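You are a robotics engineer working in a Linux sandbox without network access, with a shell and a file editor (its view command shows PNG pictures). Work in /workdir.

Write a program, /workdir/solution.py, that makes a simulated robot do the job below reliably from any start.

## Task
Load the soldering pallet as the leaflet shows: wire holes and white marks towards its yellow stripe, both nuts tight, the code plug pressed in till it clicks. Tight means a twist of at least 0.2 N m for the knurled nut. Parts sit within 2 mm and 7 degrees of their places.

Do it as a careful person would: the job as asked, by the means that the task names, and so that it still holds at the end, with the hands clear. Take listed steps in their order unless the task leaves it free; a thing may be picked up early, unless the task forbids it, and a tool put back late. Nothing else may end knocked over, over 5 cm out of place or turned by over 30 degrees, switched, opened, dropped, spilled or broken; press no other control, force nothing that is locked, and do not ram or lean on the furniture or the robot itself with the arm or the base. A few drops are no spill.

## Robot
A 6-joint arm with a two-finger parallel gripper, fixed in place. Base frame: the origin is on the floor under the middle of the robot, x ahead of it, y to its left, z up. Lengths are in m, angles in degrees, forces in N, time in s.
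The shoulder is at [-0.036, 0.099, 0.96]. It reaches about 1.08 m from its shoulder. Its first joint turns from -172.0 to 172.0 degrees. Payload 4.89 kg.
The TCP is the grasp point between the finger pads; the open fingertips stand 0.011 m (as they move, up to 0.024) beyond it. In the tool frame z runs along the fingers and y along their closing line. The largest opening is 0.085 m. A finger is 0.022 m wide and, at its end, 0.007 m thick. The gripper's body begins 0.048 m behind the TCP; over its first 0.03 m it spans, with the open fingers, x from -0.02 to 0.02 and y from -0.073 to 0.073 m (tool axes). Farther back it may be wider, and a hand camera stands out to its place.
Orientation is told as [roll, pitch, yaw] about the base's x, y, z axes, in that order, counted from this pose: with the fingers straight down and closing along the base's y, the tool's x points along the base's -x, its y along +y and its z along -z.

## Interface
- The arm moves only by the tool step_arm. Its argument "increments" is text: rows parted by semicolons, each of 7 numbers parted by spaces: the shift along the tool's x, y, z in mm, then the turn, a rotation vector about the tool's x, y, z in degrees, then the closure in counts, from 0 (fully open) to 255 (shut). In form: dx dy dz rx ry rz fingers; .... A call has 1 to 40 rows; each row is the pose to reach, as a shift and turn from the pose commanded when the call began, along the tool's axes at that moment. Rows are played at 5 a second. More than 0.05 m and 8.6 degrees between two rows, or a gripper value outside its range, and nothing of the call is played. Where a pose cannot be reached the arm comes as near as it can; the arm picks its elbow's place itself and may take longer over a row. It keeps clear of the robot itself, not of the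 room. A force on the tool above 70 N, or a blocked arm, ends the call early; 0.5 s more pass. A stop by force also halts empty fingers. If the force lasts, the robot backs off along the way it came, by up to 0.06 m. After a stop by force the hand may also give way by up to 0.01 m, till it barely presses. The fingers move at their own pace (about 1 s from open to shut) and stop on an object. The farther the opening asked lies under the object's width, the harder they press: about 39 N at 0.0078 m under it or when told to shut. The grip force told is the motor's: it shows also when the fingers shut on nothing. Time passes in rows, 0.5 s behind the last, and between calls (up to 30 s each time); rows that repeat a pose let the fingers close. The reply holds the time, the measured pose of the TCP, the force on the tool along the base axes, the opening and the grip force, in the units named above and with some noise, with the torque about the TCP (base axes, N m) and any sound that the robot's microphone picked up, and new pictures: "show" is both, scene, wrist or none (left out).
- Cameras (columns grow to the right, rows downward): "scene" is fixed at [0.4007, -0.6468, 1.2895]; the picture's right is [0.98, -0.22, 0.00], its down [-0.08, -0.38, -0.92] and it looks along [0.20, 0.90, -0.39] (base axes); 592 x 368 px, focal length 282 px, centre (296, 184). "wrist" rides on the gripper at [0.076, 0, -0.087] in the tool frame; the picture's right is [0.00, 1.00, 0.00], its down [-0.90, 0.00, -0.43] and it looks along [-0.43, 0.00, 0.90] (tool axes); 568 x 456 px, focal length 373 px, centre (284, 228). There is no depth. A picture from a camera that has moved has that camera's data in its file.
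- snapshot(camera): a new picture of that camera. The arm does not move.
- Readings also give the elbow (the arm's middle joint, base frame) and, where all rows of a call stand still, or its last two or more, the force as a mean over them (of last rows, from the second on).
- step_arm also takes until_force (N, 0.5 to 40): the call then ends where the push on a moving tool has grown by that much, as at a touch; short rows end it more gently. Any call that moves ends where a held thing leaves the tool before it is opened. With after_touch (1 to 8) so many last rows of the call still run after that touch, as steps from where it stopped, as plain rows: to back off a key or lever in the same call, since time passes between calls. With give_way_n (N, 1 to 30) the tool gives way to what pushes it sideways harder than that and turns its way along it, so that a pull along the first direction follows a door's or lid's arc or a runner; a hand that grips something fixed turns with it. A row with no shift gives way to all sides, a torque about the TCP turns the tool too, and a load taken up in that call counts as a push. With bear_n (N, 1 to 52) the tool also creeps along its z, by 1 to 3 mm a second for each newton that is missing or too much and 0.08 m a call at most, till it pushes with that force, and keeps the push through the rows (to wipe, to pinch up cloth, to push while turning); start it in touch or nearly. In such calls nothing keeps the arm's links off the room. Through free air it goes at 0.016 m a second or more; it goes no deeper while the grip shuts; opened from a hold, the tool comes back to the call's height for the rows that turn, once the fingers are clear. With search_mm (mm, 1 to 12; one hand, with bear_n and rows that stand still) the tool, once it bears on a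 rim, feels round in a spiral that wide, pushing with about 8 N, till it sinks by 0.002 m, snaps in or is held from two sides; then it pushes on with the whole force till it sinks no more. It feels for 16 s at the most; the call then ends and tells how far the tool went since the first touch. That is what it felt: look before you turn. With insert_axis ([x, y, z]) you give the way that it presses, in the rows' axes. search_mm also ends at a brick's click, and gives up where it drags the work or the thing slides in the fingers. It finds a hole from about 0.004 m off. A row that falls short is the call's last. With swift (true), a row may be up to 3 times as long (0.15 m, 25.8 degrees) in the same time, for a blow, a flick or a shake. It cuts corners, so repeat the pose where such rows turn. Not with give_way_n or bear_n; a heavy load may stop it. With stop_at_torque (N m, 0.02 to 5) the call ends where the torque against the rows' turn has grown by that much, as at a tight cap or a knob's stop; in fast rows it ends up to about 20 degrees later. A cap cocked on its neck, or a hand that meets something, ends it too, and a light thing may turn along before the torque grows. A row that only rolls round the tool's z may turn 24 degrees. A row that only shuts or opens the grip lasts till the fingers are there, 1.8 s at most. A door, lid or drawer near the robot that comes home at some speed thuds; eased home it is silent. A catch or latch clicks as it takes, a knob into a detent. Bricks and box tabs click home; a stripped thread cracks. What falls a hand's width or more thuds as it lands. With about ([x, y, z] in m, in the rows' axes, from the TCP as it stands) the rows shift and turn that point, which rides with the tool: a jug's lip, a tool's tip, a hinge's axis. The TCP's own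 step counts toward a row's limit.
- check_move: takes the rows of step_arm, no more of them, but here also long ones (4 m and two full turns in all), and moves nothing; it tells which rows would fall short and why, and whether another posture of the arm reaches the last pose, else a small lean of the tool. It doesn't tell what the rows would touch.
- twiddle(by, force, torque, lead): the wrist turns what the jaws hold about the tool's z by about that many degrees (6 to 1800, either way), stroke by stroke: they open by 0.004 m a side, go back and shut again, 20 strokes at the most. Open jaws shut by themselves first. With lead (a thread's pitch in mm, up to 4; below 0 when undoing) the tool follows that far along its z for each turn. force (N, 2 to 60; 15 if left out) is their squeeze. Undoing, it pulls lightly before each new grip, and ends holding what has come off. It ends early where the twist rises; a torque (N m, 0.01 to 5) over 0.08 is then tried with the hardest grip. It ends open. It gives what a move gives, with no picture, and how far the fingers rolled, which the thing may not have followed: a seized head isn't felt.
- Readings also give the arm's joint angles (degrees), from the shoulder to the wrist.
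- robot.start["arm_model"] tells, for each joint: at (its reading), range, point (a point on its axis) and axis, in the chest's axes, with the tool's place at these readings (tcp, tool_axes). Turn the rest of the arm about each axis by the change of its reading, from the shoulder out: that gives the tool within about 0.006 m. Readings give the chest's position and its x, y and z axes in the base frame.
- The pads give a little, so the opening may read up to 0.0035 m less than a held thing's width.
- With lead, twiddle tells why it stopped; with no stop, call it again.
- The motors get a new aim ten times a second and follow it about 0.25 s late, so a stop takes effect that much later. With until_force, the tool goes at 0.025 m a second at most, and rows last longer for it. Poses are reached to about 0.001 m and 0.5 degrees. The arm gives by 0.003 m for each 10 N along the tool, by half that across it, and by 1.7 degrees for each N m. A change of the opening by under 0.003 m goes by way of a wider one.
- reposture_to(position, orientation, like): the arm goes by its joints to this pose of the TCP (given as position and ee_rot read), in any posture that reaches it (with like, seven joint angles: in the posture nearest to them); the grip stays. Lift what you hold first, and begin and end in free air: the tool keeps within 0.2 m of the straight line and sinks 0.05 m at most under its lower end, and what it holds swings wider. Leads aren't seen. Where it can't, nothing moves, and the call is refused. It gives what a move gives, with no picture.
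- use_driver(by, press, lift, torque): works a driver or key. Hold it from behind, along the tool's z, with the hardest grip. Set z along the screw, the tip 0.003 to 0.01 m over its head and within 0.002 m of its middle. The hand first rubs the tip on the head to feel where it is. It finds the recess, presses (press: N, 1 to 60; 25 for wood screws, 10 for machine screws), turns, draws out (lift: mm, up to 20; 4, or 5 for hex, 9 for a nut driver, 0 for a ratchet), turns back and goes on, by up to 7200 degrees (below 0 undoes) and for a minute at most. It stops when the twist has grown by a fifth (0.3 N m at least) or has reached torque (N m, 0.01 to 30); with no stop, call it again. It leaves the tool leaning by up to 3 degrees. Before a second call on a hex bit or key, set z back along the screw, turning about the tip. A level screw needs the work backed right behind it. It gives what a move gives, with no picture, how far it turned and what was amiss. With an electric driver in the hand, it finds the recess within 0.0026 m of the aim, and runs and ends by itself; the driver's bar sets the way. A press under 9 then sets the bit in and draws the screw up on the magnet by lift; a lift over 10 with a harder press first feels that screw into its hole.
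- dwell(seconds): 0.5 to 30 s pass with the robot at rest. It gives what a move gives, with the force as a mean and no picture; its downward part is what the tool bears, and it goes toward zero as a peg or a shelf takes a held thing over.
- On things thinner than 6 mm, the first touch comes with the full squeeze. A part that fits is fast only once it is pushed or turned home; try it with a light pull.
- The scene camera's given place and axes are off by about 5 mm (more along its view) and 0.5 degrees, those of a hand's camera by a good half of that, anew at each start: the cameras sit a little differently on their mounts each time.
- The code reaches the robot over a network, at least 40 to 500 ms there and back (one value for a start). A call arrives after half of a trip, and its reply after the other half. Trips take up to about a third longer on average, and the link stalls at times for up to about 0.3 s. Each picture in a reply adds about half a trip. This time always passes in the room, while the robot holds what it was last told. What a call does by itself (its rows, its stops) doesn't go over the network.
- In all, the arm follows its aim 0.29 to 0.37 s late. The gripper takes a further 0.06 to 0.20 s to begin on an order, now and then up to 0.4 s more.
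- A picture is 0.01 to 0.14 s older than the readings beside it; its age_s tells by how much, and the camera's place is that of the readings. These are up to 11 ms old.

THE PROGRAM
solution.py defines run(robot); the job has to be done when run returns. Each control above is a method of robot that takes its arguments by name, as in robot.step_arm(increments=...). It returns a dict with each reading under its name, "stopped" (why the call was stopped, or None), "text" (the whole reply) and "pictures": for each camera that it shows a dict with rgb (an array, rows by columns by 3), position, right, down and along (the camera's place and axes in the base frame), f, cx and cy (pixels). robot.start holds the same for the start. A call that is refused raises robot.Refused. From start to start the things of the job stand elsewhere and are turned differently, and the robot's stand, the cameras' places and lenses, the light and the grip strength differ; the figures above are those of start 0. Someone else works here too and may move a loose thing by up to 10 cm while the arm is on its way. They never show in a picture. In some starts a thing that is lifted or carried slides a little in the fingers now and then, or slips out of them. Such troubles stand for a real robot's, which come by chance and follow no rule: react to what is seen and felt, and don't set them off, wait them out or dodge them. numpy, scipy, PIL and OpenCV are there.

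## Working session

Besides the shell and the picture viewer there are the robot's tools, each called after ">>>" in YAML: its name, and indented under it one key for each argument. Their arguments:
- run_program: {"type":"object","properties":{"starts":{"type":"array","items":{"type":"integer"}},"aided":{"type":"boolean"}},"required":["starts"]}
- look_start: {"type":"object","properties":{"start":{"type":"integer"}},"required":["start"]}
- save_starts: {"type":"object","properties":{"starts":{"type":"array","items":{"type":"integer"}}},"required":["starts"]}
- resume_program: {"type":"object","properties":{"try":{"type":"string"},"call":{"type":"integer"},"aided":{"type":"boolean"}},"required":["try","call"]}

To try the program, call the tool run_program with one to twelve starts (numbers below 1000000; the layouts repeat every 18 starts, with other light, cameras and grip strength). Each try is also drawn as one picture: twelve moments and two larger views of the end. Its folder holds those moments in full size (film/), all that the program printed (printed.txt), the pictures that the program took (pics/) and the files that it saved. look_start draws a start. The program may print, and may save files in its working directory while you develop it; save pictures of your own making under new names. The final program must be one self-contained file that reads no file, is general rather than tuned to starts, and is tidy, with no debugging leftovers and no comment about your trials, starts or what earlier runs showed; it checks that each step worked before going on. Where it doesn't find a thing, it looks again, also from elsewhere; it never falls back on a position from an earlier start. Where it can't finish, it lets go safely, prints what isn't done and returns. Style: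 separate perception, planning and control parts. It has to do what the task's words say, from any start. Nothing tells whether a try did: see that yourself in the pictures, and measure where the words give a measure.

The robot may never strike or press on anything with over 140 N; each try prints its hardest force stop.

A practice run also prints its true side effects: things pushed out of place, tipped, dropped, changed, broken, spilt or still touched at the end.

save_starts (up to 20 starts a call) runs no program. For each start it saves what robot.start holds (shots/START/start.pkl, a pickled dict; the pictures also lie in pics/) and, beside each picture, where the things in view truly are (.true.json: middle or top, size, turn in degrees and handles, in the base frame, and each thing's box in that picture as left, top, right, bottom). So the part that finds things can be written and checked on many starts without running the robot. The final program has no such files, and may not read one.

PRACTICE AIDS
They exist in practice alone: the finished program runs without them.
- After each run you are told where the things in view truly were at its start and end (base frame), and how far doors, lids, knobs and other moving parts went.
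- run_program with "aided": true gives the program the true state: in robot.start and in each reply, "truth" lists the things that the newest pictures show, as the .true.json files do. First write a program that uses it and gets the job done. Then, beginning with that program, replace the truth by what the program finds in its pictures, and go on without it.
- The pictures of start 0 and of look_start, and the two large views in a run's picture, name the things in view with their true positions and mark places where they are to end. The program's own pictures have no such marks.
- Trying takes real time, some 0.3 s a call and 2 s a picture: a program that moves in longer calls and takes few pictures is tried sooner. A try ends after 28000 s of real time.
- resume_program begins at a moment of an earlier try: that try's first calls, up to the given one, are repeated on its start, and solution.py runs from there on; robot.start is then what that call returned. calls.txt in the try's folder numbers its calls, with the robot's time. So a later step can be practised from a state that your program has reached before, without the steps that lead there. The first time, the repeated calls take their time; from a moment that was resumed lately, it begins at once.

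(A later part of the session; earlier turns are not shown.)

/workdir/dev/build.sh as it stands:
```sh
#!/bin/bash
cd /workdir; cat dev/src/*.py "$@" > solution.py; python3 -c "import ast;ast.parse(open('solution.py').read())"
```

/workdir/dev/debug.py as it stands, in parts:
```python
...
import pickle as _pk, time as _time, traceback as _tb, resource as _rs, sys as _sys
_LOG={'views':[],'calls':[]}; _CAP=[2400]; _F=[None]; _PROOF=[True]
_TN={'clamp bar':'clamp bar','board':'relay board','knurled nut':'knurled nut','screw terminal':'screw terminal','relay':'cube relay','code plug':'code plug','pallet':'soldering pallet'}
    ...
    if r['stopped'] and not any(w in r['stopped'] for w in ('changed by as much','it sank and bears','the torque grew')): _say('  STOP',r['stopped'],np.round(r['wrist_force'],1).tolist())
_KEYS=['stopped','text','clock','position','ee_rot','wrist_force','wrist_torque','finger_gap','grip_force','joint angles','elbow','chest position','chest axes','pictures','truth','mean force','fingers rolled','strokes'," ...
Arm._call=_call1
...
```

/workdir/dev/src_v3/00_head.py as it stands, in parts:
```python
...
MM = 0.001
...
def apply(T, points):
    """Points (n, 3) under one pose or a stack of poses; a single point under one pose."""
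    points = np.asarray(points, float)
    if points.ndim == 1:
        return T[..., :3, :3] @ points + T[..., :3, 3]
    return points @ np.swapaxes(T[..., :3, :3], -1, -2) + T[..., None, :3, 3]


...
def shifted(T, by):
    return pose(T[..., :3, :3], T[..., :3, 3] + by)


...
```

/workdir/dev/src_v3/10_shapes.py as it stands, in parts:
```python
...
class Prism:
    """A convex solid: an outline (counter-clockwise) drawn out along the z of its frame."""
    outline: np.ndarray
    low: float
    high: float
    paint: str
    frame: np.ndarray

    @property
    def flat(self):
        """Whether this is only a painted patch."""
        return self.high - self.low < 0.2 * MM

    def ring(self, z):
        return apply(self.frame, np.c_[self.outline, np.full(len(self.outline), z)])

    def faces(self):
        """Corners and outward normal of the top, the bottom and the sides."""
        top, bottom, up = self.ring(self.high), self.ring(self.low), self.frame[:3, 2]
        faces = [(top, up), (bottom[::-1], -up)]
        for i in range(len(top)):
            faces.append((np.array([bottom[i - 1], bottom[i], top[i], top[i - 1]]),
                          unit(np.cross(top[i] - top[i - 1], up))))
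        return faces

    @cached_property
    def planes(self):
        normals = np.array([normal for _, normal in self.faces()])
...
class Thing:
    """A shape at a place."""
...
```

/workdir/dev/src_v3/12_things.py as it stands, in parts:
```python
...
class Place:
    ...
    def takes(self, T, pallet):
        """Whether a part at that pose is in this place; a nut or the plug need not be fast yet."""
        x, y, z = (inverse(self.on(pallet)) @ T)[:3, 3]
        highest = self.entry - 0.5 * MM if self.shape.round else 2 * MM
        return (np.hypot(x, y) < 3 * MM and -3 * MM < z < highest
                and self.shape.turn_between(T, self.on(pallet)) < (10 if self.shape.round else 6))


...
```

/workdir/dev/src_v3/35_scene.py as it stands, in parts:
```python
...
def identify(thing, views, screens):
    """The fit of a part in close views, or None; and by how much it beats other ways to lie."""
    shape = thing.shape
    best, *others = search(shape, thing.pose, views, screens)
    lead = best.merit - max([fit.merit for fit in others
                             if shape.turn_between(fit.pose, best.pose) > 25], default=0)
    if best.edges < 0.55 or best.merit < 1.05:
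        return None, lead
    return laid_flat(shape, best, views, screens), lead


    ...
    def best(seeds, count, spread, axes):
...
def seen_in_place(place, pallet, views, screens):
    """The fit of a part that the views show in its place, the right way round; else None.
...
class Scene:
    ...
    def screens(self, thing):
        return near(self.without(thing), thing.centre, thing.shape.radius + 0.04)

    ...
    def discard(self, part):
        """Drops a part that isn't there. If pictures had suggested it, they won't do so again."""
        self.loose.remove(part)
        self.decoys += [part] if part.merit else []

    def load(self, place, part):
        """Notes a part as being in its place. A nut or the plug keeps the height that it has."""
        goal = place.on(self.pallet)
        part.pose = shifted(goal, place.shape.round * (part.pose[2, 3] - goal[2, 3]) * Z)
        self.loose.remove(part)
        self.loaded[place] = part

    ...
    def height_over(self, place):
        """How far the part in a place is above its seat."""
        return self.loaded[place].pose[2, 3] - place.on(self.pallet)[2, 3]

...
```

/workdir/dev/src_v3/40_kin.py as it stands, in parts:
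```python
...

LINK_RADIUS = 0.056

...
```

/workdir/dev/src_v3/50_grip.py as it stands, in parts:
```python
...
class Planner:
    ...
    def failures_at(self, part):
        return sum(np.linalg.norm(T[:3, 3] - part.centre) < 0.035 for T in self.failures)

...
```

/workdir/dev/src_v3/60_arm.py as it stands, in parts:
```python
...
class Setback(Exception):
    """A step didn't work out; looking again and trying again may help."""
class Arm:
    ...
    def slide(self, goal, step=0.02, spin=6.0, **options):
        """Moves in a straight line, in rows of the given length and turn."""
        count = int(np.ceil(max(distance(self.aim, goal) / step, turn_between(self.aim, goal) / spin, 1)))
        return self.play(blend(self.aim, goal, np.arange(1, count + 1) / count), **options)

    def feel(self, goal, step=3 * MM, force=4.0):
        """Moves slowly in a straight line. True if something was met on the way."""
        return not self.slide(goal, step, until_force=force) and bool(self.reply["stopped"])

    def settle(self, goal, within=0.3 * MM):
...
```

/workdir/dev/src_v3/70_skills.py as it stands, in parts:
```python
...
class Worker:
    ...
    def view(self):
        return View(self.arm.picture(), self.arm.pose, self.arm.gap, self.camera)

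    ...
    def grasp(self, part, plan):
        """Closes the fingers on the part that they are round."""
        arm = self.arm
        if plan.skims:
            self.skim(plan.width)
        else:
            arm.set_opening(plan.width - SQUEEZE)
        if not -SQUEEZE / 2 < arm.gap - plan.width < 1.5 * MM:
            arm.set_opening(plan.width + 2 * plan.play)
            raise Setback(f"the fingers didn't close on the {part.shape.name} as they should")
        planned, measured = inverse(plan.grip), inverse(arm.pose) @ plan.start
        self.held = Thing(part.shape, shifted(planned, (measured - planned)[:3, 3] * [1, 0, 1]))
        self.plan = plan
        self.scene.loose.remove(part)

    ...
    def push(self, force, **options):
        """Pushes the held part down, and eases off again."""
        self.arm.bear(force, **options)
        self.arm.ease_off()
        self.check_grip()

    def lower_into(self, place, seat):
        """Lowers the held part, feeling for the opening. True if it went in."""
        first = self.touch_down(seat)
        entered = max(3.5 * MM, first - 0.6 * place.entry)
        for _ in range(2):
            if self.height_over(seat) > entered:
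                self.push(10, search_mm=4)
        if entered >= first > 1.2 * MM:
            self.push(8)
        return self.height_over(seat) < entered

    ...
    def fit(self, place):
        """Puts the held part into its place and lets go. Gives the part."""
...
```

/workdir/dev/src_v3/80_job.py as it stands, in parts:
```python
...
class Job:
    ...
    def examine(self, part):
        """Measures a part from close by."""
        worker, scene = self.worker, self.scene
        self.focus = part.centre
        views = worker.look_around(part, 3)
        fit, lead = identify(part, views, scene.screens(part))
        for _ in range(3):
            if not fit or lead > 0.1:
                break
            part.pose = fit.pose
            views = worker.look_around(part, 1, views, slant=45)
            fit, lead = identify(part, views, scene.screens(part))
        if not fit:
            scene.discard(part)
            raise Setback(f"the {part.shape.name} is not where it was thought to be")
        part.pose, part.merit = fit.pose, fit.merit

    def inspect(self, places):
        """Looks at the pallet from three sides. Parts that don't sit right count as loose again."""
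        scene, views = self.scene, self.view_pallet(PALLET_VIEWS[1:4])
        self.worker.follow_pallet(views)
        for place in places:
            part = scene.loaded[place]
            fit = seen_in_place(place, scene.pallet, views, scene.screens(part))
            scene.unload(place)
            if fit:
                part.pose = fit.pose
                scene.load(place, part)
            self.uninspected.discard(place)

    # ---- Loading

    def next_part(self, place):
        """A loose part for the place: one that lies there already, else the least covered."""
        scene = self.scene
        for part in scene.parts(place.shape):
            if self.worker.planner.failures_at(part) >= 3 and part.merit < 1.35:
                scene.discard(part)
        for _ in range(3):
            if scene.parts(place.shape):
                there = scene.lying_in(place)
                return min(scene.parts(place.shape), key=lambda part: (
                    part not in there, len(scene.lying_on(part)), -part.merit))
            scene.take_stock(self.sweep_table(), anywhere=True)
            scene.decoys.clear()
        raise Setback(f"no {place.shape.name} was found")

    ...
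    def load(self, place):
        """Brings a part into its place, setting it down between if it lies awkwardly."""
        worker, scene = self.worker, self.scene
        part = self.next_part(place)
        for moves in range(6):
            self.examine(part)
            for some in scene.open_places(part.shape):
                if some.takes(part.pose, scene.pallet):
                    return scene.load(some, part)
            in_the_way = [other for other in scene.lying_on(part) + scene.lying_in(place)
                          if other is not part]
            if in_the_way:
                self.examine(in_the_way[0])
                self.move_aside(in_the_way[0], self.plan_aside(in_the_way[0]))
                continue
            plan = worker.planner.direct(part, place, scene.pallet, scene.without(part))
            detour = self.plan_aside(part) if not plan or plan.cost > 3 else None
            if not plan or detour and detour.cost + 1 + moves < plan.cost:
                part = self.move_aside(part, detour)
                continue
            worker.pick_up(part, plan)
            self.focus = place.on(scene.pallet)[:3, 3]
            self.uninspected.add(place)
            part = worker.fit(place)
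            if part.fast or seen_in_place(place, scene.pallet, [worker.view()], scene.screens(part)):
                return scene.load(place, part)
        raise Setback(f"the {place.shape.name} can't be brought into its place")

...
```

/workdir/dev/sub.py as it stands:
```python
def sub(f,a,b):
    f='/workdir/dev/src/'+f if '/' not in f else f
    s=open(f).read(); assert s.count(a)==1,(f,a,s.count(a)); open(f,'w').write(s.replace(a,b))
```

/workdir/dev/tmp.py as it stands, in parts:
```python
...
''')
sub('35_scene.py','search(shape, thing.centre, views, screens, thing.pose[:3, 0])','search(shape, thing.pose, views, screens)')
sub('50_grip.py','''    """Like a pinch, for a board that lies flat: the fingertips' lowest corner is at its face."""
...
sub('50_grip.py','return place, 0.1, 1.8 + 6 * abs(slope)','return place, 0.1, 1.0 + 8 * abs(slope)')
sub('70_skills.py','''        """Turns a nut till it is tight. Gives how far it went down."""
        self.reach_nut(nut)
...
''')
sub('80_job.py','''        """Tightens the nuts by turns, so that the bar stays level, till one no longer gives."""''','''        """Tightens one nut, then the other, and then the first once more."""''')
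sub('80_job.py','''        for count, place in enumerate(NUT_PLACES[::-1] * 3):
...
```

```bash
cd /workdir/dev; export OMP_NUM_THREADS=1 OPENBLAS_NUM_THREADS=1
python3 - <<'E'
from sub import sub
sub('40_kin.py','LINK_RADIUS = 0.056','LINK_RADIUS = 0.082         # of the spheres along the links, with 0.025 to spare')
sub('10_shapes.py','''    @property
    def centre(self):
        return apply(self.pose, self.shape.middle)

    @property
    def corners(self):
        return apply(self.pose, self.shape.corners)
''','''    @property
    def doubtful(self):
        return self.merit < 1.35

    @property
    def centre(self):
        return apply(self.pose, self.shape.middle)

    @property
    def corners(self):
        return apply(self.pose, self.shape.corners)
''')
sub('35_scene.py','''    if best.edges < 0.55 or best.merit < 1.05:''','''    if best.edges < 0.55 or best.merit < (1.05 if thing.doubtful or best.edges < 0.65 else 0.85):''')
sub('35_scene.py','''        """Drops a part that isn't there. If pictures had suggested it, they won't do so again."""
        self.loose.remove(part)
        self.decoys += [part] if part.merit else []''','''        """Drops a part that isn't there. What only looked like one won't be taken for it again."""
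        self.loose.remove(part)
        self.decoys += [part] if part.doubtful else []''')
sub('70_skills.py','''        self.held = Thing(part.shape, shifted(planned, (measured - planned)[:3, 3] * [1, 0, 1]))''',
'''        self.held = Thing(part.shape, shifted(planned, (measured - planned)[:3, 3] * [1, 0, 1]), part.merit)''')
sub('80_job.py','failures_at(part) >= 3 and part.merit < 1.35:','failures_at(part) >= 3 and part.doubtful:')
sub('80_job.py','part.pose, part.merit = fit.pose, fit.merit','part.pose, part.merit = fit.pose, max(part.merit, fit.merit)')
sub('70_skills.py','''        for _ in range(2):
            if self.height_over(seat) > entered:
                self.push(10, search_mm=4)
        if entered >= first > 1.2 * MM:
            self.push(8)
''','''        if first > 1.2 * MM:
            self.push(8)
        for limit in (entered - MM, entered):
            if self.height_over(seat) > limit:
                self.push(10, search_mm=4)
''')
sub('80_job.py','''            if part.fast or seen_in_place(place, scene.pallet, [worker.view()], scene.screens(part)):
                return scene.load(place, part)
''','''            scene.load(place, part)
            if not part.fast and not seen_in_place(place, scene.pallet, [worker.view()], scene.screens(part)):
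                self.inspect([place])
            return
''')
sub('80_job.py','''                if some.takes(part.pose, scene.pallet):
                    return scene.load(some, part)
''','''                if some.takes(part.pose, scene.pallet):
                    scene.load(some, part)
                    return
''')
sub('60_arm.py','''        return not self.slide(goal, step, until_force=force) and bool(self.reply["stopped"])
''','''        met = not self.slide(goal, step, until_force=force) and bool(self.reply["stopped"])
        if met and "blocked" in self.reply["stopped"]:
            raise Setback("the arm itself has met something")
        return met
''')
sub('./debug.py',"_KEYS=['stopped',","_KEYS=['hardest press of base, trunk or arm so far','stops so far','stopped',")
E
python3 lint.py; grep -n "def takes" -B22 -A16 src/12_things.py | cut -d- -f2-; time python3 t_plan.py 2>&1 | cut -c1-230
```

```text
unused globals ['FRONT', 'run']
unused methods/attrs []
unknown attrs ['CELL']
long lines 24 of 2699
    *[block((x + dx - 3, x + dx + 3), (-38, 38), (4, 13), "rest")
      for x, dx in product(REST_SLOTS, (-12, 12))]], spacing=6, two_way=True)

FURNISHINGS = (
    *BLOCKS, BOARD_REST,
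    Shape("plug carton", [block((-32, 32), (-20, 20), (0, 16), "white"),
                          block((-32, 32), (8.3, 20), coat(16), "green")], 4),
    Shape("board case", [block((-37.5, 37), (-26, 26), (0, 17), "black"),
                         block((-30.5, 30.5), (-17.5, 17.5), coat(17), "gold"),
                         block((-21, 22), (-15, 0), coat(17, 2), "white")], 4))


@dataclass(frozen=True)
class Place:
    """Where a part goes in the pallet, and how far above that it first meets something."""
    shape: Shape
    position: tuple
    entry: float

    def on(self, pallet):
        return pallet.pose @ pose(position=np.array(self.position) * MM)

97:    def takes(self, T, pallet):
        """Whether a part at that pose is in this place; a nut or the plug need not be fast yet."""
        x, y, z = (inverse(self.on(pallet)) @ T)[:3, 3]
        highest = self.entry - 0.5 * MM if self.shape.round else 2 * MM
        return (np.hypot(x, y) < 3 * MM and -3 * MM < z < highest
                and self.shape.turn_between(T, self.on(pallet)) < (10 if self.shape.round else 6))


TERMINAL_PLACES = tuple(Place(TERMINAL, (x, -21, 14), 6 * MM) for x in STATIONS)
RELAY_PLACES = tuple(Place(RELAY, (x, 15, 14), 6 * MM) for x in STATIONS)
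BOARD_PLACES = tuple(Place(BOARD, (x, 0, 31), 9 * MM) for x in STATIONS)
BAR_PLACE = Place(BAR, (0, -5, 32.6), 17.4 * MM)
NUT_PLACES = tuple(Place(NUT, (*stud, 44.6), 7.4 * MM) for stud in STUDS)
PLUG_PLACE = Place(PLUG, (*SOCKET, 8.5), 11.5 * MM)
PLACES = (*TERMINAL_PLACES, *RELAY_PLACES, *BOARD_PLACES, BAR_PLACE, *NUT_PLACES, PLUG_PLACE)


screw terminal 18848 [6852, 4589, 4589, 7581, 7581, 3456] 1.2 2.5 147
relay 19068 [7082, 5581, 5581, 4760, 4782, 6860] 1.3 4.5 155
board 13156 [8922, 8962] 0.7 0.5 155
clamp bar 17632 [1542, 1090, 1090, 1736] 1.0 1.4 159
knurled nut 1928 [1161, 508, 924] 0.1 0.2 159
code plug 3400 [0, 1604, 1383] 0.2 0.2 159
--- 18 0 159
  board t1 D c2.1 w46 tip(0,0,-4.3) tilt1>0 play7/4 j23 6.6s
  board t1 [knurled nut A0@0 c0.2 w26 tip(-1,0,4.7) tilt4>8 play7/7 j-83] | D c1.0 w46 tip(0,0,-4.3) tilt1>0 play7/4 j17 4.3s
  nut t175 A90@15 c10.7 w26 tip(-5,0,2.6) tilt47>38 play7/7 j51 | A15@15 c1.5 w26 tip(-5,0,11.1) tilt23>52 play7/7 j28 | D c0.2 w26 tip(-0,0,4.6) tilt0>0 play7/4 j-138 6.2s
--- 19 1 175
  terminal t27 (4.1) | A0@15 c1.2 w23 tip(0,-0,7.2) tilt23>15 play7/7 j114 | D c1.3 w12 tip(0,0,8.3) tilt0>0 play7/4 j116 2.7s
  bar t90 A50@15 c5.5 w12 tip(0,-3,6.0) tilt0>40 play7/2 j20 | D c1.6 w18 tip(0,0,6.2) tilt0>0 play7/4 j-70 1.8s
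--- 20 2 175
  relay t88 A20@8 c2.8 w19 tip(3,-0,11.7) tilt13>55 play7/7 j38 | D c1.1 w19 tip(0,-0,9.4) tilt0>0 play7/2 j-51 1.6s
  board t37 D c2.5 w64 tip(-8,0,-2.7) tilt30>7 play7/4 j-57 6.1s
--- 21 3 175
  terminal t33 A0@8 c2.0 w12 tip(9,0,11.5) tilt25>52 play7/7 j35 | D c1.3 w12 tip(0,0,8.3) tilt0>0 play7/4 j-57 2.0s
  relay t88 A20@8 c2.7 w19 tip(-4,-0,11.4) tilt14>55 play7/7 j33 | D c1.1 w19 tip(0,-0,9.4) tilt0>0 play7/2 j-59 1.9s
  nut t69 A0@15 c1.2 w26 tip(-8,0,12.5) tilt16>52 play7/7 j25 | D c0.2 w26 tip(-0,0,4.6) tilt0>0 play7/4 j-163 3.1s
--- 22 4 175
--- 23 5 175
--- 24 6 175
--- 25 7 175
  terminal t91 A15@8 c4.3 w23 tip(0,3,5.8) tilt39>38 play2/7 j-125 | D c1.3 w12 tip(0,0,8.3) tilt0>0 play7/4 j107 2.7s
  bar t90 A50@15 c5.5 w12 tip(0,3,6.0) tilt0>40 play7/2 j18 | D c1.6 w18 tip(0,0,6.2) tilt0>0 play7/4 j-74 1.6s
--- 26 8 175
  terminal t20 A0@0 c1.4 w12 tip(-9,0,9.3) tilt17>38 play7/7 j123 | D c1.3 w12 tip(0,0,8.3) tilt0>0 play7/4 j-67 1.6s
  relay t0 (3.7) | A0@0 c1.3 w16 tip(0,-1,7.1) tilt23>22 play7/7 j101 | D c1.2 w19 tip(0,-0,9.4) tilt0>0 play7/2 j112 1.4s
--- 27 9 175
  board t0 [clamp bar A0@15 c1.2 w18 tip(0,0,4.2) tilt6>0 play7/7 j-7] | D c1.0 w46 tip(0,0,-4.3) tilt0>0 play7/4 j29 1.4s
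  nut t178 A90@0 c11.1 w26 tip(-5,0,2.6) tilt50>38 play7/7 j-32 | A20@0 c1.4 w26 tip(-3,0,6.2) tilt45>25 play7/7 j-168 | D c0.2 w26 tip(-0,0,4.6) tilt0>0 play7/4 j-162 1.5s
--- 28 10 175
  board t0 [knurled nut A0@8 c0.1 w26 tip(-0,0,3.0) tilt3>0 play7/7 j1] | D c1.0 w46 tip(0,0,-4.3) tilt0>0 play7/4 j21 2.0s
  nut t39 A0@0 c0.4 w26 tip(10,0,8.2) tilt9>30 play7/7 j71 | D c0.2 w26 tip(-0,0,4.6) tilt0>0 play7/4 j-163 1.4s
--- 29 11 175
--- 30 12 175
  board t0 [clamp bar A0@0 c1.3 w18 tip(0,0,4.2) tilt5>0 play7/7 j-34] | D c1.0 w46 tip(0,0,-4.3) tilt0>0 play7/4 j22 1.7s
--- 31 13 175
  terminal t3 (3.6) | A0@8 c0.9 w23 tip(0,-4,5.6) tilt11>8 play7/7 j71 | D c1.3 w12 tip(0,0,8.3) tilt0>0 play7/4 j108 2.0s
--- 14 14 175
  terminal t90 A15@8 c4.1 w23 tip(0,4,6.6) tilt38>38 play2/7 j115 | D c1.3 w12 tip(0,0,8.3) tilt0>0 play7/4 j-70 2.9s
  terminal t88 A15@8 c3.7 w23 tip(0,4,6.6) tilt36>38 play7/7 j152 | D c1.3 w12 tip(0,0,8.3) tilt0>0 play7/4 j-76 3.1s
  terminal t91 A15@8 c5.4 w23 tip(0,7,4.4) tilt46>30 play2/7 j68 | D c1.3 w12 tip(0,0,8.3) tilt0>0 play7/4 j97 2.6s
--- 33 15 175
  relay t90 A15@8 c2.8 w19 tip(-1,-0,8.9) tilt23>52 play7/7 j-147 | D c1.2 w19 tip(0,-0,9.4) tilt0>0 play7/2 j113 2.7s
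  board t170 A70@8 c6.8 w64 tip(-0,0,-3.9) tilt54>50 play4/7 j22 | D c4.5 w46 SKIM tip(0,-11,3.0) tilt7>8 play7/4 j22 9.6s
--- 34 16 175
  board t1 [clamp bar A0@15 c0.9 w18 tip(6,0,2.2) tilt1>0 play7/7 j-13] | D c1.0 w46 tip(0,0,-4.3) tilt1>0 play7/4 j26 1.0s
--- 17 17 175
  relay t91 A90@15 c8.8 w19 tip(0,-0,17.2) tilt21>22 play7/7 j120 | A10@0 c2.8 w19 tip(-1,-0,9.1) tilt30>50 play7/7 j32 | D c1.1 w19 tip(0,-0,9.4) tilt0>0 play7/2 j-62 4.5s
  relay t90 A20@0 c3.8 w19 tip(1,-0,8.7) tilt15>55 play7/7 j-32 | D c1.2 w19 tip(0,-0,9.4) tilt0>0 play7/2 j-67 3.4s
  relay t1 D c2.4 w19 tip(-1,-0,10.8) tilt16>15 play7/4 j114 1.0s
  board t0 D c3.9 w64 tip(-5,0,0.2) tilt22>22 play7/4 j-72 9.4s
  bar t66 D c3.4 w18 tip(0,0,6.2) tilt66>0 play7/4 j-66 2.2s
real	6m5.386s
user	6m0.594s
sys	0m0.501s
```

```bash
cd /workdir/dev; python3 - <<'E'
from sub import sub
sub('./debug.py','_PROOF=[True]','_PROOF=[False]')
E
./build.sh; python3 lint.py; ./build.sh dev/debug.py
```

```text
unused globals ['FRONT', 'run']
unused methods/attrs []
unknown attrs ['CELL']
long lines 0 of 2604
```

>>> run_program:
  starts: [54,58,59,60,61,63,65,68,69,71]
  aided: true

```text
start 54: the program ran to its end; ended at 1344 s after 623 calls; force stops 0; side effects: none; picture: runs/016_start54/film.png
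truly, at the start (base frame, m): screw terminal middle [0.525, 0.529, 0.751], turned 36.0 degrees; cube relay middle [0.417, 0.526, 0.751], turned -71.0 degrees; relay board middle [0.479, 0.461, 0.754], turned -87.0 degrees; screw terminal middle [0.744, 0.468, 0.751], turned 165.0 degrees; cube relay middle [0.418, 0.601, 0.751], turned -53.0 degrees; relay board middle [0.484, 0.381, 0.754], turned 93.0 degrees; screw terminal middle [0.722, 0.33, 0.751], turned -72.0 degrees; cube relay middle [0.719, 0.624, 0.751], turned 153.0 degrees; relay board middle [0.489, 0.293, 0.754], turned -86.0 degrees; clamp bar middle [0.565, 0.188, 0.761], turned 5.0 degrees; knurled nut middle [0.502, 0.399, 0.761], turned -146.0 degrees; knurled nut middle [0.47, 0.238, 0.746], turned 103.0 degrees; code plug middle [0.532, 0.037, 0.757], turned 43.0 degrees; plug carton middle [0.442, 0.025, 0.748], turned -85.0 degrees; blue mailer left front ear middle [0.45, -0.1, 0.741], turned to -0.0 degrees (shut 90.0, open 0.0); blue mailer left inner wall middle [0.535, -0.027, 0.741], turned to 0.0 degrees (shut 90.0, open 0.0)
truly, at the end (base frame, m): cube relay middle [0.638, 0.385, 0.765], turned -91.0 degrees; relay board middle [0.623, 0.385, 0.772], turned -91.0 degrees; cube relay middle [0.639, 0.457, 0.765], turned -91.0 degrees; relay board middle [0.622, 0.313, 0.772], turned -91.0 degrees; cube relay middle [0.637, 0.312, 0.765], turned -91.0 degrees; relay board middle [0.624, 0.457, 0.772], turned -91.0 degrees; clamp bar middle [0.619, 0.384, 0.778], turned 89.0 degrees; knurled nut middle [0.619, 0.509, 0.791], turned 64.0 degrees; knurled nut middle [0.617, 0.261, 0.791], turned -42.0 degrees; code plug middle [0.66, 0.262, 0.766], turned 19.0 degrees; soldering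 pallet middle [0.623, 0.385, 0.766], turned -91.0 degrees; small board rest middle [0.484, 0.38, 0.746], turned -86.0 degrees; flat parts block middle [0.555, 0.607, 0.744], turned -90.0 degrees; leaflet middle [0.887, 0.423, 0.873], turned -93.0 degrees; clamp parts block middle [0.561, 0.159, 0.747], turned -85.0 degrees
truly, parts that move: blue mailer left front ear turns from 90 (shut) to 0 (open) degrees: -0 at the start, -0 to -0 on the way, -0 at the end; blue mailer left inner wall turns from 90 (shut) to 0 (open) degrees: 0 at the start, 0 to 0 on the way, 0 at the end; blue mailer left wall top turns from 90 (shut) to 0 (open) degrees: 0 at the start, 0 to 0 on the way, 0 at the end
1344 The pallet is loaded.
1344 cpu 101 s, 155 views, 203 MB

start 58: the program ran to its end; ended at 1276 s after 590 calls; force stops 0; side effects: none; picture: runs/016_start58/film.png
truly, at the start (base frame, m): cube relay middle [0.696, 0.609, 0.751], turned -73.0 degrees; relay board middle [0.51, 0.553, 0.754], turned -88.0 degrees; cube relay middle [0.427, 0.401, 0.751], turned 144.0 degrees; relay board middle [0.512, 0.473, 0.754], turned 92.0 degrees; screw terminal middle [0.431, 0.567, 0.751], turned 162.0 degrees; cube relay middle [0.424, 0.515, 0.751], turned 54.0 degrees; relay board middle [0.515, 0.393, 0.754], turned -88.0 degrees; clamp bar middle [0.581, 0.238, 0.761], turned 0.0 degrees; knurled nut middle [0.745, 0.183, 0.746], turned 115.0 degrees; knurled nut middle [0.522, 0.28, 0.746], turned -34.0 degrees; code plug middle [0.467, 0.289, 0.757], turned -156.0 degrees; small board rest middle [0.512, 0.473, 0.746], turned -88.0 degrees; clamp parts block middle [0.575, 0.21, 0.747], turned -90.0 degrees; soldering pallet middle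 [0.625, 0.435, 0.766], turned -90.0 degrees; plug carton middle [0.442, 0.075, 0.748], turned -85.0 degrees; flat parts block middle [0.555, 0.657, 0.744], turned -90.0 degrees
truly, at the end (base frame, m): screw terminal middle [0.604, 0.507, 0.765], turned -90.0 degrees; relay board middle [0.625, 0.507, 0.772], turned -90.0 degrees; cube relay middle [0.64, 0.507, 0.765], turned -90.0 degrees; relay board middle [0.625, 0.435, 0.772], turned -90.0 degrees; relay board middle [0.625, 0.363, 0.772], turned -90.0 degrees; clamp bar middle [0.62, 0.435, 0.778], turned 90.0 degrees; knurled nut middle [0.62, 0.311, 0.791], turned 140.0 degrees; code plug middle [0.663, 0.313, 0.766], turned -114.0 degrees; soldering pallet middle [0.625, 0.435, 0.766], turned -90.0 degrees; small board rest middle [0.512, 0.473, 0.746], turned -88.0 degrees; leaflet middle [0.871, 0.439, 0.873], turned -90.0 degrees; flat parts block middle [0.555, 0.657, 0.744], turned -90.0 degrees; clamp parts block middle [0.575, 0.21, 0.747], turned -90.0 degrees
truly, parts that move: blue mailer left inner wall turns from 90 (shut) to 0 (open) degrees: 0 at the start, 0 to 0 on the way, 0 at the end; blue mailer left wall top turns from 90 (shut) to 0 (open) degrees: 0 at the start, 0 to 0 on the way, 0 at the end; blue mailer left outer wall turns from 90 (shut) to 0 (open) degrees: -0 at the start, -0 to -0 on the way, -0 at the end; blue mailer left front ear turns from 90 (shut) to 0 (open) degrees: -0 at the start, -0 to -0 on the way, -0 at the end; blue mailer left back ear turns from 90 (shut) to 0 (open) degrees: 0 at the start, 0 to 0 on the way, 0 at the end; blue mailer left lid wing turns from 90 (shut) to 0 (open) degrees: 0 at the start, 0 to 0 on the way, 0 at the end; blue mailer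 back wall turns from 90 (shut) to 0 (open) degrees: -0 at the start, -0 to -0 on the way, -0 at the end; blue mailer lid turns from 90 (shut) to 0 (open) degrees: -0 at the start, -0 to -0 on the way, -0 at the end
166 Setback: the fingers didn't close on the screw terminal as they should.
392 Setback: the relay has slipped out of the fingers.
1276 The pallet is loaded.
1276 cpu 100 s, 157 views, 202 MB

start 59: the program ran to its end; ended at 1097 s after 537 calls; force stops 0; side effects: none; picture: runs/016_start59/film.png
truly, at the start (base frame, m): screw terminal middle [0.614, 0.612, 0.755], turned -125.0 degrees; cube relay middle [0.75, 0.574, 0.751], turned 170.0 degrees; relay board middle [0.547, 0.408, 0.754], turned -102.0 degrees; screw terminal middle [0.773, 0.409, 0.751], turned -31.0 degrees; cube relay middle [0.794, 0.515, 0.751], turned 42.0 degrees; relay board middle [0.531, 0.33, 0.754], turned 78.0 degrees; screw terminal middle [0.613, 0.512, 0.759], turned -11.0 degrees; cube relay middle [0.473, 0.473, 0.751], turned 166.0 degrees; relay board middle [0.515, 0.251, 0.754], turned -102.0 degrees; clamp bar middle [0.706, -0.011, 0.746], turned 168.0 degrees; knurled nut middle [0.45, 0.1, 0.746], turned 65.0 degrees; knurled nut middle [0.646, 0.135, 0.761], turned 174.0 degrees; code plug middle [0.447, 0.178, 0.757], turned 64.0 degrees; clamp parts block middle [0.641, 0.117, 0.747], turned -92.0 degrees; plug carton middle [0.492, -0.025, 0.748], turned -85.0 degrees; soldering pallet middle [0.675, 0.335, 0.766], turned -90.0 degrees
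truly, at the end (base frame, m): screw terminal middle [0.655, 0.407, 0.765], turned -90.0 degrees; relay board middle [0.675, 0.407, 0.772], turned -90.0 degrees; cube relay middle [0.691, 0.407, 0.765], turned -90.0 degrees; relay board middle [0.676, 0.335, 0.772], turned -90.0 degrees; cube relay middle [0.69, 0.335, 0.765], turned -90.0 degrees; relay board middle [0.676, 0.263, 0.772], turned -90.0 degrees; clamp bar middle [0.671, 0.336, 0.778], turned -90.0 degrees; knurled nut middle [0.67, 0.211, 0.791], turned 68.0 degrees; knurled nut middle [0.67, 0.459, 0.791], turned -6.0 degrees; code plug middle [0.713, 0.213, 0.766], turned 34.0 degrees; soldering pallet middle [0.675, 0.335, 0.766], turned -90.0 degrees; small board rest middle [0.531, 0.33, 0.746], turned -102.0 degrees; flat parts block middle [0.62, 0.551, 0.744], turned -93.0 degrees; leaflet middle [0.941, 0.317, 0.873], turned -85.0 degrees; clamp parts block middle [0.641, 0.117, 0.747], turned -92.0 degrees
truly, parts that move: blue mailer left inner wall turns from 90 (shut) to 0 (open) degrees: 0 at the start, 0 to 0 on the way, 0 at the end; blue mailer left wall top turns from 90 (shut) to 0 (open) degrees: 0 at the start, 0 to 0 on the way, 0 at the end; blue mailer left back ear turns from 90 (shut) to 0 (open) degrees: 0 at the start, 0 to 0 on the way, 0 at the end; blue mailer left lid wing turns from 90 (shut) to 0 (open) degrees: 0 at the start, 0 to 0 on the way, 0 at the end
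1097 The pallet is loaded.
1097 cpu 80 s, 137 views, 204 MB

start 60: the program ran to its end; ended at 1169 s after 569 calls; force stops 0; side effects: none; picture: runs/016_start60/film.png
truly, at the start (base frame, m): cube relay middle [0.485, 0.481, 0.751], turned -42.0 degrees; relay board middle [0.417, 0.514, 0.754], turned -93.0 degrees; relay board middle [0.414, 0.434, 0.754], turned 87.0 degrees; screw terminal middle [0.698, 0.508, 0.751], turned 153.0 degrees; relay board middle [0.41, 0.354, 0.754], turned -93.0 degrees; clamp bar middle [0.412, 0.117, 0.76], turned 115.0 degrees; knurled nut middle [0.691, 0.319, 0.746], turned -162.0 degrees; knurled nut middle [0.452, 0.282, 0.746], turned -127.0 degrees; code plug middle [0.544, 0.111, 0.757], turned -125.0 degrees; clamp parts block middle [0.525, 0.21, 0.747], turned -90.0 degrees; board case middle [0.655, 0.06, 0.748], turned -6.0 degrees; blue mailer left inner wall middle [0.485, 0.023, 0.742], turned to 0.0 degrees (shut 90.0, open 0.0); plug carton middle [0.392, 0.075, 0.748], turned -85.0 degrees; blue mailer left wall top middle [0.485, -0.009, 0.741], turned to -0.0 degrees (shut 90.0, open 0.0); soldering pallet middle [0.575, 0.435, 0.766], turned -90.0 degrees; blue mailer left back ear middle [0.57, -0.05, 0.741], turned to -0.0 degrees (shut 90.0, open 0.0)
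truly, at the end (base frame, m): relay board middle [0.574, 0.434, 0.772], turned -90.0 degrees; screw terminal middle [0.554, 0.506, 0.765], turned -90.0 degrees; relay board middle [0.574, 0.507, 0.772], turned -90.0 degrees; cube relay middle [0.589, 0.506, 0.765], turned -90.0 degrees; relay board middle [0.574, 0.363, 0.772], turned -90.0 degrees; clamp bar middle [0.57, 0.434, 0.778], turned -90.0 degrees; knurled nut middle [0.569, 0.311, 0.791], turned -147.0 degrees; code plug middle [0.612, 0.312, 0.766], turned -63.0 degrees; soldering pallet middle [0.574, 0.435, 0.766], turned -90.0 degrees; small board rest middle [0.414, 0.434, 0.746], turned -93.0 degrees; flat parts block middle [0.5, 0.663, 0.744], turned -90.0 degrees; leaflet middle [0.848, 0.381, 0.873], turned -92.0 degrees; clamp parts block middle [0.525, 0.21, 0.747], turned -90.0 degrees
truly, parts that move: blue mailer left inner wall turns from 90 (shut) to 0 (open) degrees: 0 at the start, 0 to 0 on the way, 0 at the end; blue mailer left wall top turns from 90 (shut) to 0 (open) degrees: -0 at the start, -0 to -0 on the way, -0 at the end; blue mailer left back ear turns from 90 (shut) to 0 (open) degrees: -0 at the start, -0 to -0 on the way, -0 at the end; blue mailer left outer wall turns from 90 (shut) to 0 (open) degrees: -0 at the start, -0 to -0 on the way, -0 at the end; blue mailer left front ear turns from 90 (shut) to 0 (open) degrees: -0 at the start, -0 to -0 on the way, -0 at the end; blue mailer left lid wing turns from 90 (shut) to 0 (open) degrees: 0 at the start, 0 to 0 on the way, 0 at the end; blue mailer front wall turns from 90 (shut) to 0 (open) degrees: 0 at the start, 0 to 0 on the way, 0 at the end
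1169 The pallet is loaded.
1169 cpu 86 s, 137 views, 204 MB

start 61: the program ran to its end; ended at 1360 s after 600 calls; force stops 0; side effects: none; picture: runs/016_start61/film.png
truly, at the start (base frame, m): screw terminal middle [0.591, 0.626, 0.746], turned -25.0 degrees; cube relay middle [0.727, 0.507, 0.759], turned 116.0 degrees; relay board middle [0.596, 0.42, 0.754], turned -104.0 degrees; screw terminal middle [0.693, 0.568, 0.759], turned 69.0 degrees; cube relay middle [0.795, 0.537, 0.751], turned -152.0 degrees; relay board middle [0.576, 0.342, 0.754], turned 76.0 degrees; screw terminal middle [0.809, 0.318, 0.751], turned -49.0 degrees; cube relay middle [0.526, 0.602, 0.751], turned 69.0 degrees; relay board middle [0.556, 0.265, 0.754], turned -104.0 degrees; clamp bar middle [0.516, 0.425, 0.749], turned 76.0 degrees; knurled nut middle [0.648, 0.015, 0.746], turned -18.0 degrees; knurled nut middle [0.821, 0.361, 0.746], turned 102.0 degrees; small board rest middle [0.576, 0.342, 0.746], turned -104.0 degrees
truly, at the end (base frame, m): relay board middle [0.725, 0.335, 0.772], turned -90.0 degrees; screw terminal middle [0.704, 0.407, 0.765], turned -90.0 degrees; cube relay middle [0.739, 0.407, 0.765], turned -90.0 degrees; relay board middle [0.724, 0.407, 0.772], turned -90.0 degrees; cube relay middle [0.74, 0.335, 0.765], turned -90.0 degrees; relay board middle [0.726, 0.263, 0.772], turned -90.0 degrees; clamp bar middle [0.721, 0.335, 0.778], turned 90.0 degrees; knurled nut middle [0.721, 0.211, 0.791], turned -13.0 degrees; knurled nut middle [0.719, 0.459, 0.791], turned -98.0 degrees; code plug middle [0.764, 0.213, 0.766], turned -143.0 degrees; soldering pallet middle [0.725, 0.335, 0.766], turned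 -90.0 degrees; small board rest middle [0.576, 0.342, 0.746], turned -104.0 degrees; flat parts block middle [0.659, 0.552, 0.744], turned -92.0 degrees; leaflet middle [0.965, 0.343, 0.873], turned -87.0 degrees; clamp parts block middle [0.675, 0.11, 0.747], turned -90.0 degrees
truly, parts that move: blue mailer left inner wall turns from 90 (shut) to 0 (open) degrees: 0 at the start, 0 to 0 on the way, 0 at the end; blue mailer left wall top turns from 90 (shut) to 0 (open) degrees: 0 at the start, 0 to 0 on the way, 0 at the end; blue mailer left outer wall turns from 90 (shut) to 0 (open) degrees: -0 at the start, -0 to -0 on the way, -0 at the end; blue mailer left back ear turns from 90 (shut) to 0 (open) degrees: 0 at the start, 0 to 0 on the way, 0 at the end; blue mailer left front ear turns from 90 (shut) to 0 (open) degrees: -0 at the start, -0 to -0 on the way, -0 at the end
755 Setback: the clamp bar has slipped out of the fingers.
1360 The pallet is loaded.
1360 cpu 107 s, 156 views, 209 MB

start 63: the program ran to its end; ended at 1309 s after 638 calls; force stops 0; side effects: none; picture: runs/016_start63/film.png
truly, at the start (base frame, m): screw terminal middle [0.616, 0.614, 0.759], turned 97.0 degrees; cube relay middle [0.546, 0.625, 0.759], turned -160.0 degrees; relay board middle [0.455, 0.503, 0.754], turned -88.0 degrees; screw terminal middle [0.385, 0.701, 0.751], turned -16.0 degrees; cube relay middle [0.381, 0.583, 0.751], turned -180.0 degrees; relay board middle [0.458, 0.423, 0.754], turned 92.0 degrees; screw terminal middle [0.681, 0.373, 0.751], turned 76.0 degrees; cube relay middle [0.361, 0.521, 0.751], turned -111.0 degrees; relay board middle [0.461, 0.343, 0.754], turned -88.0 degrees; clamp bar middle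 [0.454, 0.353, 0.761], turned -107.0 degrees; knurled nut middle [0.539, 0.119, 0.746], turned 131.0 degrees; knurled nut middle [0.636, 0.076, 0.749], turned 119.0 degrees; code plug middle [0.667, 0.334, 0.757], turned 110.0 degrees; board case middle [0.652, 0.031, 0.748], turned -15.0 degrees; blue mailer left inner wall middle [0.485, 0.023, 0.741], turned to 0.0 degrees (shut 90.0, open 0.0); blue mailer left wall top middle [0.485, -0.009, 0.741], turned to 0.0 degrees (shut 90.0, open 0.0)
truly, at the end (base frame, m): cube relay middle [0.589, 0.435, 0.765], turned -90.0 degrees; relay board middle [0.574, 0.506, 0.772], turned -90.0 degrees; relay board middle [0.574, 0.434, 0.772], turned -90.0 degrees; cube relay middle [0.589, 0.506, 0.765], turned -90.0 degrees; relay board middle [0.574, 0.362, 0.772], turned -90.0 degrees; clamp bar middle [0.569, 0.434, 0.778], turned -90.0 degrees; knurled nut middle [0.569, 0.31, 0.791], turned -16.0 degrees; knurled nut middle [0.569, 0.558, 0.791], turned -135.0 degrees; code plug middle [0.612, 0.313, 0.766], turned 151.0 degrees; soldering pallet middle [0.574, 0.434, 0.766], turned -90.0 degrees; small board rest middle [0.458, 0.423, 0.746], turned -88.0 degrees; leaflet middle [0.819, 0.43, 0.873], turned -89.0 degrees; flat parts block middle [0.525, 0.647, 0.744], turned -92.0 degrees; clamp parts block middle [0.556, 0.201, 0.747], turned -88.0 degrees
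truly, parts that move: blue mailer left inner wall turns from 90 (shut) to 0 (open) degrees: 0 at the start, 0 to 0 on the way, 0 at the end; blue mailer left wall top turns from 90 (shut) to 0 (open) degrees: 0 at the start, 0 to 0 on the way, 0 at the end; blue mailer left outer wall turns from 90 (shut) to 0 (open) degrees: -0 at the start, -0 to -0 on the way, -0 at the end; blue mailer left back ear turns from 90 (shut) to 0 (open) degrees: 0 at the start, 0 to 0 on the way, 0 at the end; blue mailer left lid wing turns from 90 (shut) to 0 (open) degrees: 0 at the start, 0 to 0 on the way, 0 at the end
769 Setback: the knurled nut has slipped out of the fingers.
1308 The pallet is loaded.
1308 cpu 114 s, 163 views, 207 MB

start 65: the program ran to its end; ended at 1093 s after 557 calls; force stops 0; side effects: none; picture: runs/016_start65/film.png
truly, at the start (base frame, m): screw terminal middle [0.456, 0.362, 0.751], turned 30.0 degrees; cube relay middle [0.484, 0.543, 0.751], turned 100.0 degrees; relay board middle [0.535, 0.415, 0.754], turned -90.0 degrees; screw terminal middle [0.774, 0.411, 0.751], turned -27.0 degrees; cube relay middle [0.451, 0.46, 0.751], turned -75.0 degrees; relay board middle [0.535, 0.335, 0.754], turned 90.0 degrees; screw terminal middle [0.476, 0.581, 0.751], turned 176.0 degrees; cube relay middle [0.562, 0.556, 0.759], turned -169.0 degrees; relay board middle [0.535, 0.255, 0.754], turned -90.0 degrees; clamp bar middle [0.72, 0.099, 0.761], turned -1.0 degrees; knurled nut middle [0.506, 0.068, 0.761], turned 165.0 degrees; knurled nut middle [0.713, 0.039, 0.746], turned 17.0 degrees; code plug middle [0.596, 0.245, 0.757], turned -12.0 degrees; small board rest middle [0.535, 0.335, 0.746], turned -90.0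 degrees; clamp parts block middle [0.625, 0.11, 0.747], turned -90.0 degrees; soldering pallet middle [0.675, 0.335, 0.766], turned -90.0 degrees
truly, at the end (base frame, m): cube relay middle [0.689, 0.407, 0.765], turned -90.0 degrees; relay board middle [0.675, 0.335, 0.772], turned -90.0 degrees; relay board middle [0.675, 0.407, 0.772], turned -90.0 degrees; screw terminal middle [0.654, 0.407, 0.765], turned -90.0 degrees; relay board middle [0.676, 0.263, 0.772], turned -90.0 degrees; clamp bar middle [0.671, 0.335, 0.778], turned 90.0 degrees; knurled nut middle [0.67, 0.211, 0.791], turned 158.0 degrees; code plug middle [0.713, 0.213, 0.766], turned -50.0 degrees; soldering pallet middle [0.675, 0.335, 0.766], turned -90.0 degrees; small board rest middle [0.535, 0.335, 0.746], turned -90.0 degrees; flat parts block middle [0.636, 0.553, 0.744], turned -89.0 degrees; leaflet middle [0.93, 0.366, 0.873], turned -94.0 degrees; clamp parts block middle [0.625, 0.11, 0.747], turned -90.0 degrees
truly, parts that move: blue mailer left inner wall turns from 90 (shut) to 0 (open) degrees: 0 at the start, 0 to 0 on the way, 0 at the end; blue mailer left wall top turns from 90 (shut) to 0 (open) degrees: 0 at the start, 0 to 0 on the way, 0 at the end; blue mailer left lid wing turns from 90 (shut) to 0 (open) degrees: 0 at the start, 0 to 0 on the way, 0 at the end; blue mailer left back ear turns from 90 (shut) to 0 (open) degrees: 0 at the start, 0 to 0 on the way, 0 at the end
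1093 The pallet is loaded.
1093 cpu 83 s, 137 views, 202 MB

start 68: the program ran to its end; ended at 1332 s after 616 calls; force stops 0; side effects: none; picture: runs/016_start68/film.png
truly, at the start (base frame, m): screw terminal middle [0.496, 0.504, 0.746], turned -103.0 degrees; cube relay middle [0.734, 0.457, 0.751], turned -4.0 degrees; relay board middle [0.55, 0.377, 0.754], turned -90.0 degrees; screw terminal middle [0.725, 0.514, 0.746], turned -47.0 degrees; cube relay middle [0.467, 0.532, 0.751], turned -173.0 degrees; relay board middle [0.55, 0.297, 0.754], turned 90.0 degrees; screw terminal middle [0.494, 0.545, 0.746], turned -69.0 degrees; cube relay middle [0.468, 0.41, 0.751], turned 58.0 degrees; relay board middle [0.551, 0.217, 0.754], turned -90.0 degrees; clamp bar middle [0.727, -0.007, 0.746], turned -1.0 degrees; knurled nut middle [0.572, 0.119, 0.761], turned 53.0 degrees; knurled nut middle [0.747, 0.106, 0.761], turned -56.0 degrees; code plug middle [0.464, 0.195, 0.757], turned 28.0 degrees; small board rest middle [0.55, 0.297, 0.746], turned -90.0 degrees; soldering pallet middle [0.675, 0.285, 0.766], turned -90.0 degrees; clamp parts block middle [0.612, 0.074, 0.747], turned -88.0 degrees
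truly, at the end (base frame, m): cube relay middle [0.69, 0.357, 0.765], turned -90.0 degrees; relay board middle [0.675, 0.285, 0.772], turned -90.0 degrees; cube relay middle [0.69, 0.285, 0.765], turned -90.0 degrees; relay board middle [0.675, 0.357, 0.772], turned -90.0 degrees; screw terminal middle [0.654, 0.357, 0.765], turned -90.0 degrees; cube relay middle [0.689, 0.213, 0.765], turned -90.0 degrees; relay board middle [0.675, 0.213, 0.772], turned -90.0 degrees; clamp bar middle [0.67, 0.285, 0.778], turned 90.0 degrees; knurled nut middle [0.67, 0.409, 0.791], turned -128.0 degrees; knurled nut middle [0.669, 0.161, 0.791], turned -53.0 degrees; code plug middle [0.712, 0.163, 0.766], turned -13.0 degrees; soldering pallet middle [0.675, 0.285, 0.766], turned -90.0 degrees; small board rest middle [0.55, 0.297, 0.746], turned -90.0 degrees; leaflet middle [0.895, 0.236, 0.873], turned -92.0 degrees; flat parts block middle [0.61, 0.506, 0.744], turned -88.0 degrees; clamp parts block middle [0.612, 0.074, 0.747], turned -88.0 degrees
truly, parts that move: blue mailer left inner wall turns from 90 (shut) to 0 (open) degrees: 0 at the start, 0 to 0 on the way, 0 at the end; blue mailer left wall top turns from 90 (shut) to 0 (open) degrees: 0 at the start, 0 to 0 on the way, 0 at the end; blue mailer left lid wing turns from 90 (shut) to 0 (open) degrees: 0 at the start, 0 to 0 on the way, 0 at the end; blue mailer left back ear turns from 90 (shut) to 0 (open) degrees: 0 at the start, 0 to 0 on the way, 0 at the end
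1332 The pallet is loaded.
1332 cpu 106 s, 156 views, 202 MB

start 69: the program ran to its end; ended at 1322 s after 670 calls; force stops 0; side effects: none; picture: runs/016_start69/film.png
truly, at the start (base frame, m): screw terminal middle [0.577, 0.553, 0.759], turned -65.0 degrees; cube relay middle [0.462, 0.5, 0.751], turned 33.0 degrees; relay board middle [0.534, 0.417, 0.754], turned -80.0 degrees; screw terminal middle [0.528, 0.479, 0.751], turned -157.0 degrees; cube relay middle [0.636, 0.503, 0.748], turned 31.0 degrees; relay board middle [0.548, 0.339, 0.754], turned 100.0 degrees; screw terminal middle [0.765, 0.581, 0.751], turned 149.0 degrees; cube relay middle [0.777, 0.29, 0.751], turned -75.0 degrees; relay board middle [0.568, 0.217, 0.752], turned 101.0 degrees; clamp bar middle [0.666, 0.122, 0.761], turned -6.0 degrees; knurled nut middle [0.775, 0.385, 0.746], turned 87.0 degrees; code plug middle [0.791, 0.195, 0.757], turned -26.0 degrees; small board rest middle [0.548, 0.339, 0.746], turned -80.0 degrees; soldering pallet middle [0.675, 0.335, 0.766], turned -90.0 degrees
truly, at the end (base frame, m): cube relay middle [0.689, 0.334, 0.765], turned -90.0 degrees; relay board middle [0.674, 0.263, 0.772], turned -90.0 degrees; cube relay middle [0.689, 0.407, 0.765], turned -90.0 degrees; relay board middle [0.674, 0.334, 0.772], turned -90.0 degrees; screw terminal middle [0.653, 0.407, 0.765], turned -90.0 degrees; relay board middle [0.674, 0.407, 0.772], turned -90.0 degrees; clamp bar middle [0.67, 0.335, 0.778], turned 90.0 degrees; knurled nut middle [0.669, 0.211, 0.791], turned -96.0 degrees; knurled nut middle [0.669, 0.459, 0.791], turned -109.0 degrees; code plug middle [0.712, 0.213, 0.766], turned -67.0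 degrees; soldering pallet middle [0.674, 0.335, 0.766], turned -90.0 degrees; small board rest middle [0.548, 0.339, 0.746], turned -80.0 degrees; leaflet middle [0.938, 0.387, 0.873], turned -86.0 degrees; flat parts block middle [0.606, 0.571, 0.744], turned -91.0 degrees; clamp parts block middle [0.657, 0.094, 0.747], turned -96.0 degrees
truly, parts that move: blue mailer left inner wall turns from 90 (shut) to 0 (open) degrees: 0 at the start, 0 to 0 on the way, 0 at the end; blue mailer left wall top turns from 90 (shut) to 0 (open) degrees: 0 at the start, 0 to 0 on the way, 0 at the end; blue mailer left front ear turns from 90 (shut) to 0 (open) degrees: -0 at the start, -0 to -0 on the way, -0 at the end; blue mailer front wall turns from 90 (shut) to 0 (open) degrees: 0 at the start, 0 to 0 on the way, 0 at the end; blue mailer left outer wall turns from 90 (shut) to 0 (open) degrees: -0 at the start, -0 to -0 on the way, -0 at the end
879 Setback: the knurled nut is not where it was thought to be.
1322 The pallet is loaded.
1322 cpu 120 s, 169 views, 208 MB

start 71: the program ran to its end; ended at 1550 s after 704 calls; force stops 0; side effects: none; picture: runs/016_start71/film.png
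truly, at the start (base frame, m): relay board middle [0.601, 0.511, 0.754], turned -95.0 degrees; relay board middle [0.594, 0.431, 0.754], turned 85.0 degrees; relay board middle [0.587, 0.352, 0.754], turned -95.0 degrees; clamp bar middle [0.567, 0.123, 0.761], turned -87.0 degrees; knurled nut middle [0.595, 0.317, 0.749], turned -173.0 degrees; knurled nut middle [0.516, 0.409, 0.746], turned 71.0 degrees; code plug middle [0.728, 0.049, 0.757], turned 94.0 degrees; plug carton middle [0.542, 0.075, 0.748], turned -85.0 degrees; blue mailer left front ear middle [0.55, -0.05, 0.741], turned to -0.0 degrees (shut 90.0, open 0.0); blue mailer left inner wall middle [0.635, 0.023, 0.741], turned to 0.0 degrees (shut 90.0, open 0.0); blue mailer left wall top middle [0.635, -0.009, 0.741], turned to 0.0 degrees (shut 90.0, open 0.0); blue mailer left outer wall middle [0.635, -0.042, 0.741], turned to -0.0 degrees (shut 90.0, open 0.0); blue mailer front wall middle [0.549, -0.165, 0.741], turned to 0.0 degrees (shut 90.0, open 0.0); blue mailer left back ear middle [0.72, -0.05, 0.741], turned to 0.0 degrees (shut 90.0, open 0.0); blue mailer middle [0.635, -0.165, 0.741], turned -90.0 degrees; clamp parts block middle [0.674, 0.218, 0.747], turned -93.0 degrees
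truly, at the end (base frame, m): cube relay middle [0.739, 0.435, 0.765], turned -90.0 degrees; relay board middle [0.724, 0.363, 0.772], turned -90.0 degrees; screw terminal middle [0.703, 0.506, 0.765], turned -90.0 degrees; cube relay middle [0.739, 0.507, 0.765], turned -89.0 degrees; relay board middle [0.724, 0.506, 0.772], turned -90.0 degrees; cube relay middle [0.739, 0.363, 0.765], turned -90.0 degrees; relay board middle [0.724, 0.435, 0.772], turned -90.0 degrees; clamp bar middle [0.72, 0.435, 0.778], turned 90.0 degrees; knurled nut middle [0.719, 0.311, 0.791], turned 104.0 degrees; code plug middle [0.762, 0.313, 0.766], turned 67.0 degrees; soldering pallet middle [0.724, 0.435, 0.766], turned -90.0 degrees; small board rest middle [0.594, 0.431, 0.746], turned -95.0 degrees; flat parts block middle [0.655, 0.657, 0.744], turned -90.0 degrees; leaflet middle [1.005, 0.455, 0.873], turned -88.0 degrees; clamp parts block middle [0.674, 0.218, 0.747], turned -93.0 degrees
truly, parts that move: blue mailer left front ear turns from 90 (shut) to 0 (open) degrees: -0 at the start, -0 to -0 on the way, -0 at the end; blue mailer left inner wall turns from 90 (shut) to 0 (open) degrees: 0 at the start, 0 to 0 on the way, 0 at the end; blue mailer left wall top turns from 90 (shut) to 0 (open) degrees: 0 at the start, 0 to 0 on the way, 0 at the end; blue mailer left outer wall turns from 90 (shut) to 0 (open) degrees: -0 at the start, -0 to -0 on the way, -0 at the end; blue mailer front wall turns from 90 (shut) to 0 (open) degrees: 0 at the start, 0 to 0 on the way, 0 at the end; blue mailer left back ear turns from 90 (shut) to 0 (open) degrees: 0 at the start, 0 to 0 on the way, -0 at the end; blue mailer left lid wing turns from 90 (shut) to 0 (open) degrees: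 0 at the start, 0 to 0 on the way, 0 at the end; blue mailer back wall turns from 90 (shut) to 0 (open) degrees: -0 at the start, -0 to -0 on the way, -0 at the end
880 Setback: the clamp bar didn't come free.
953 Setback: the clamp bar has slipped out of the fingers.
1550 The pallet is loaded.
1550 cpu 133 s, 172 views, 213 MB
```

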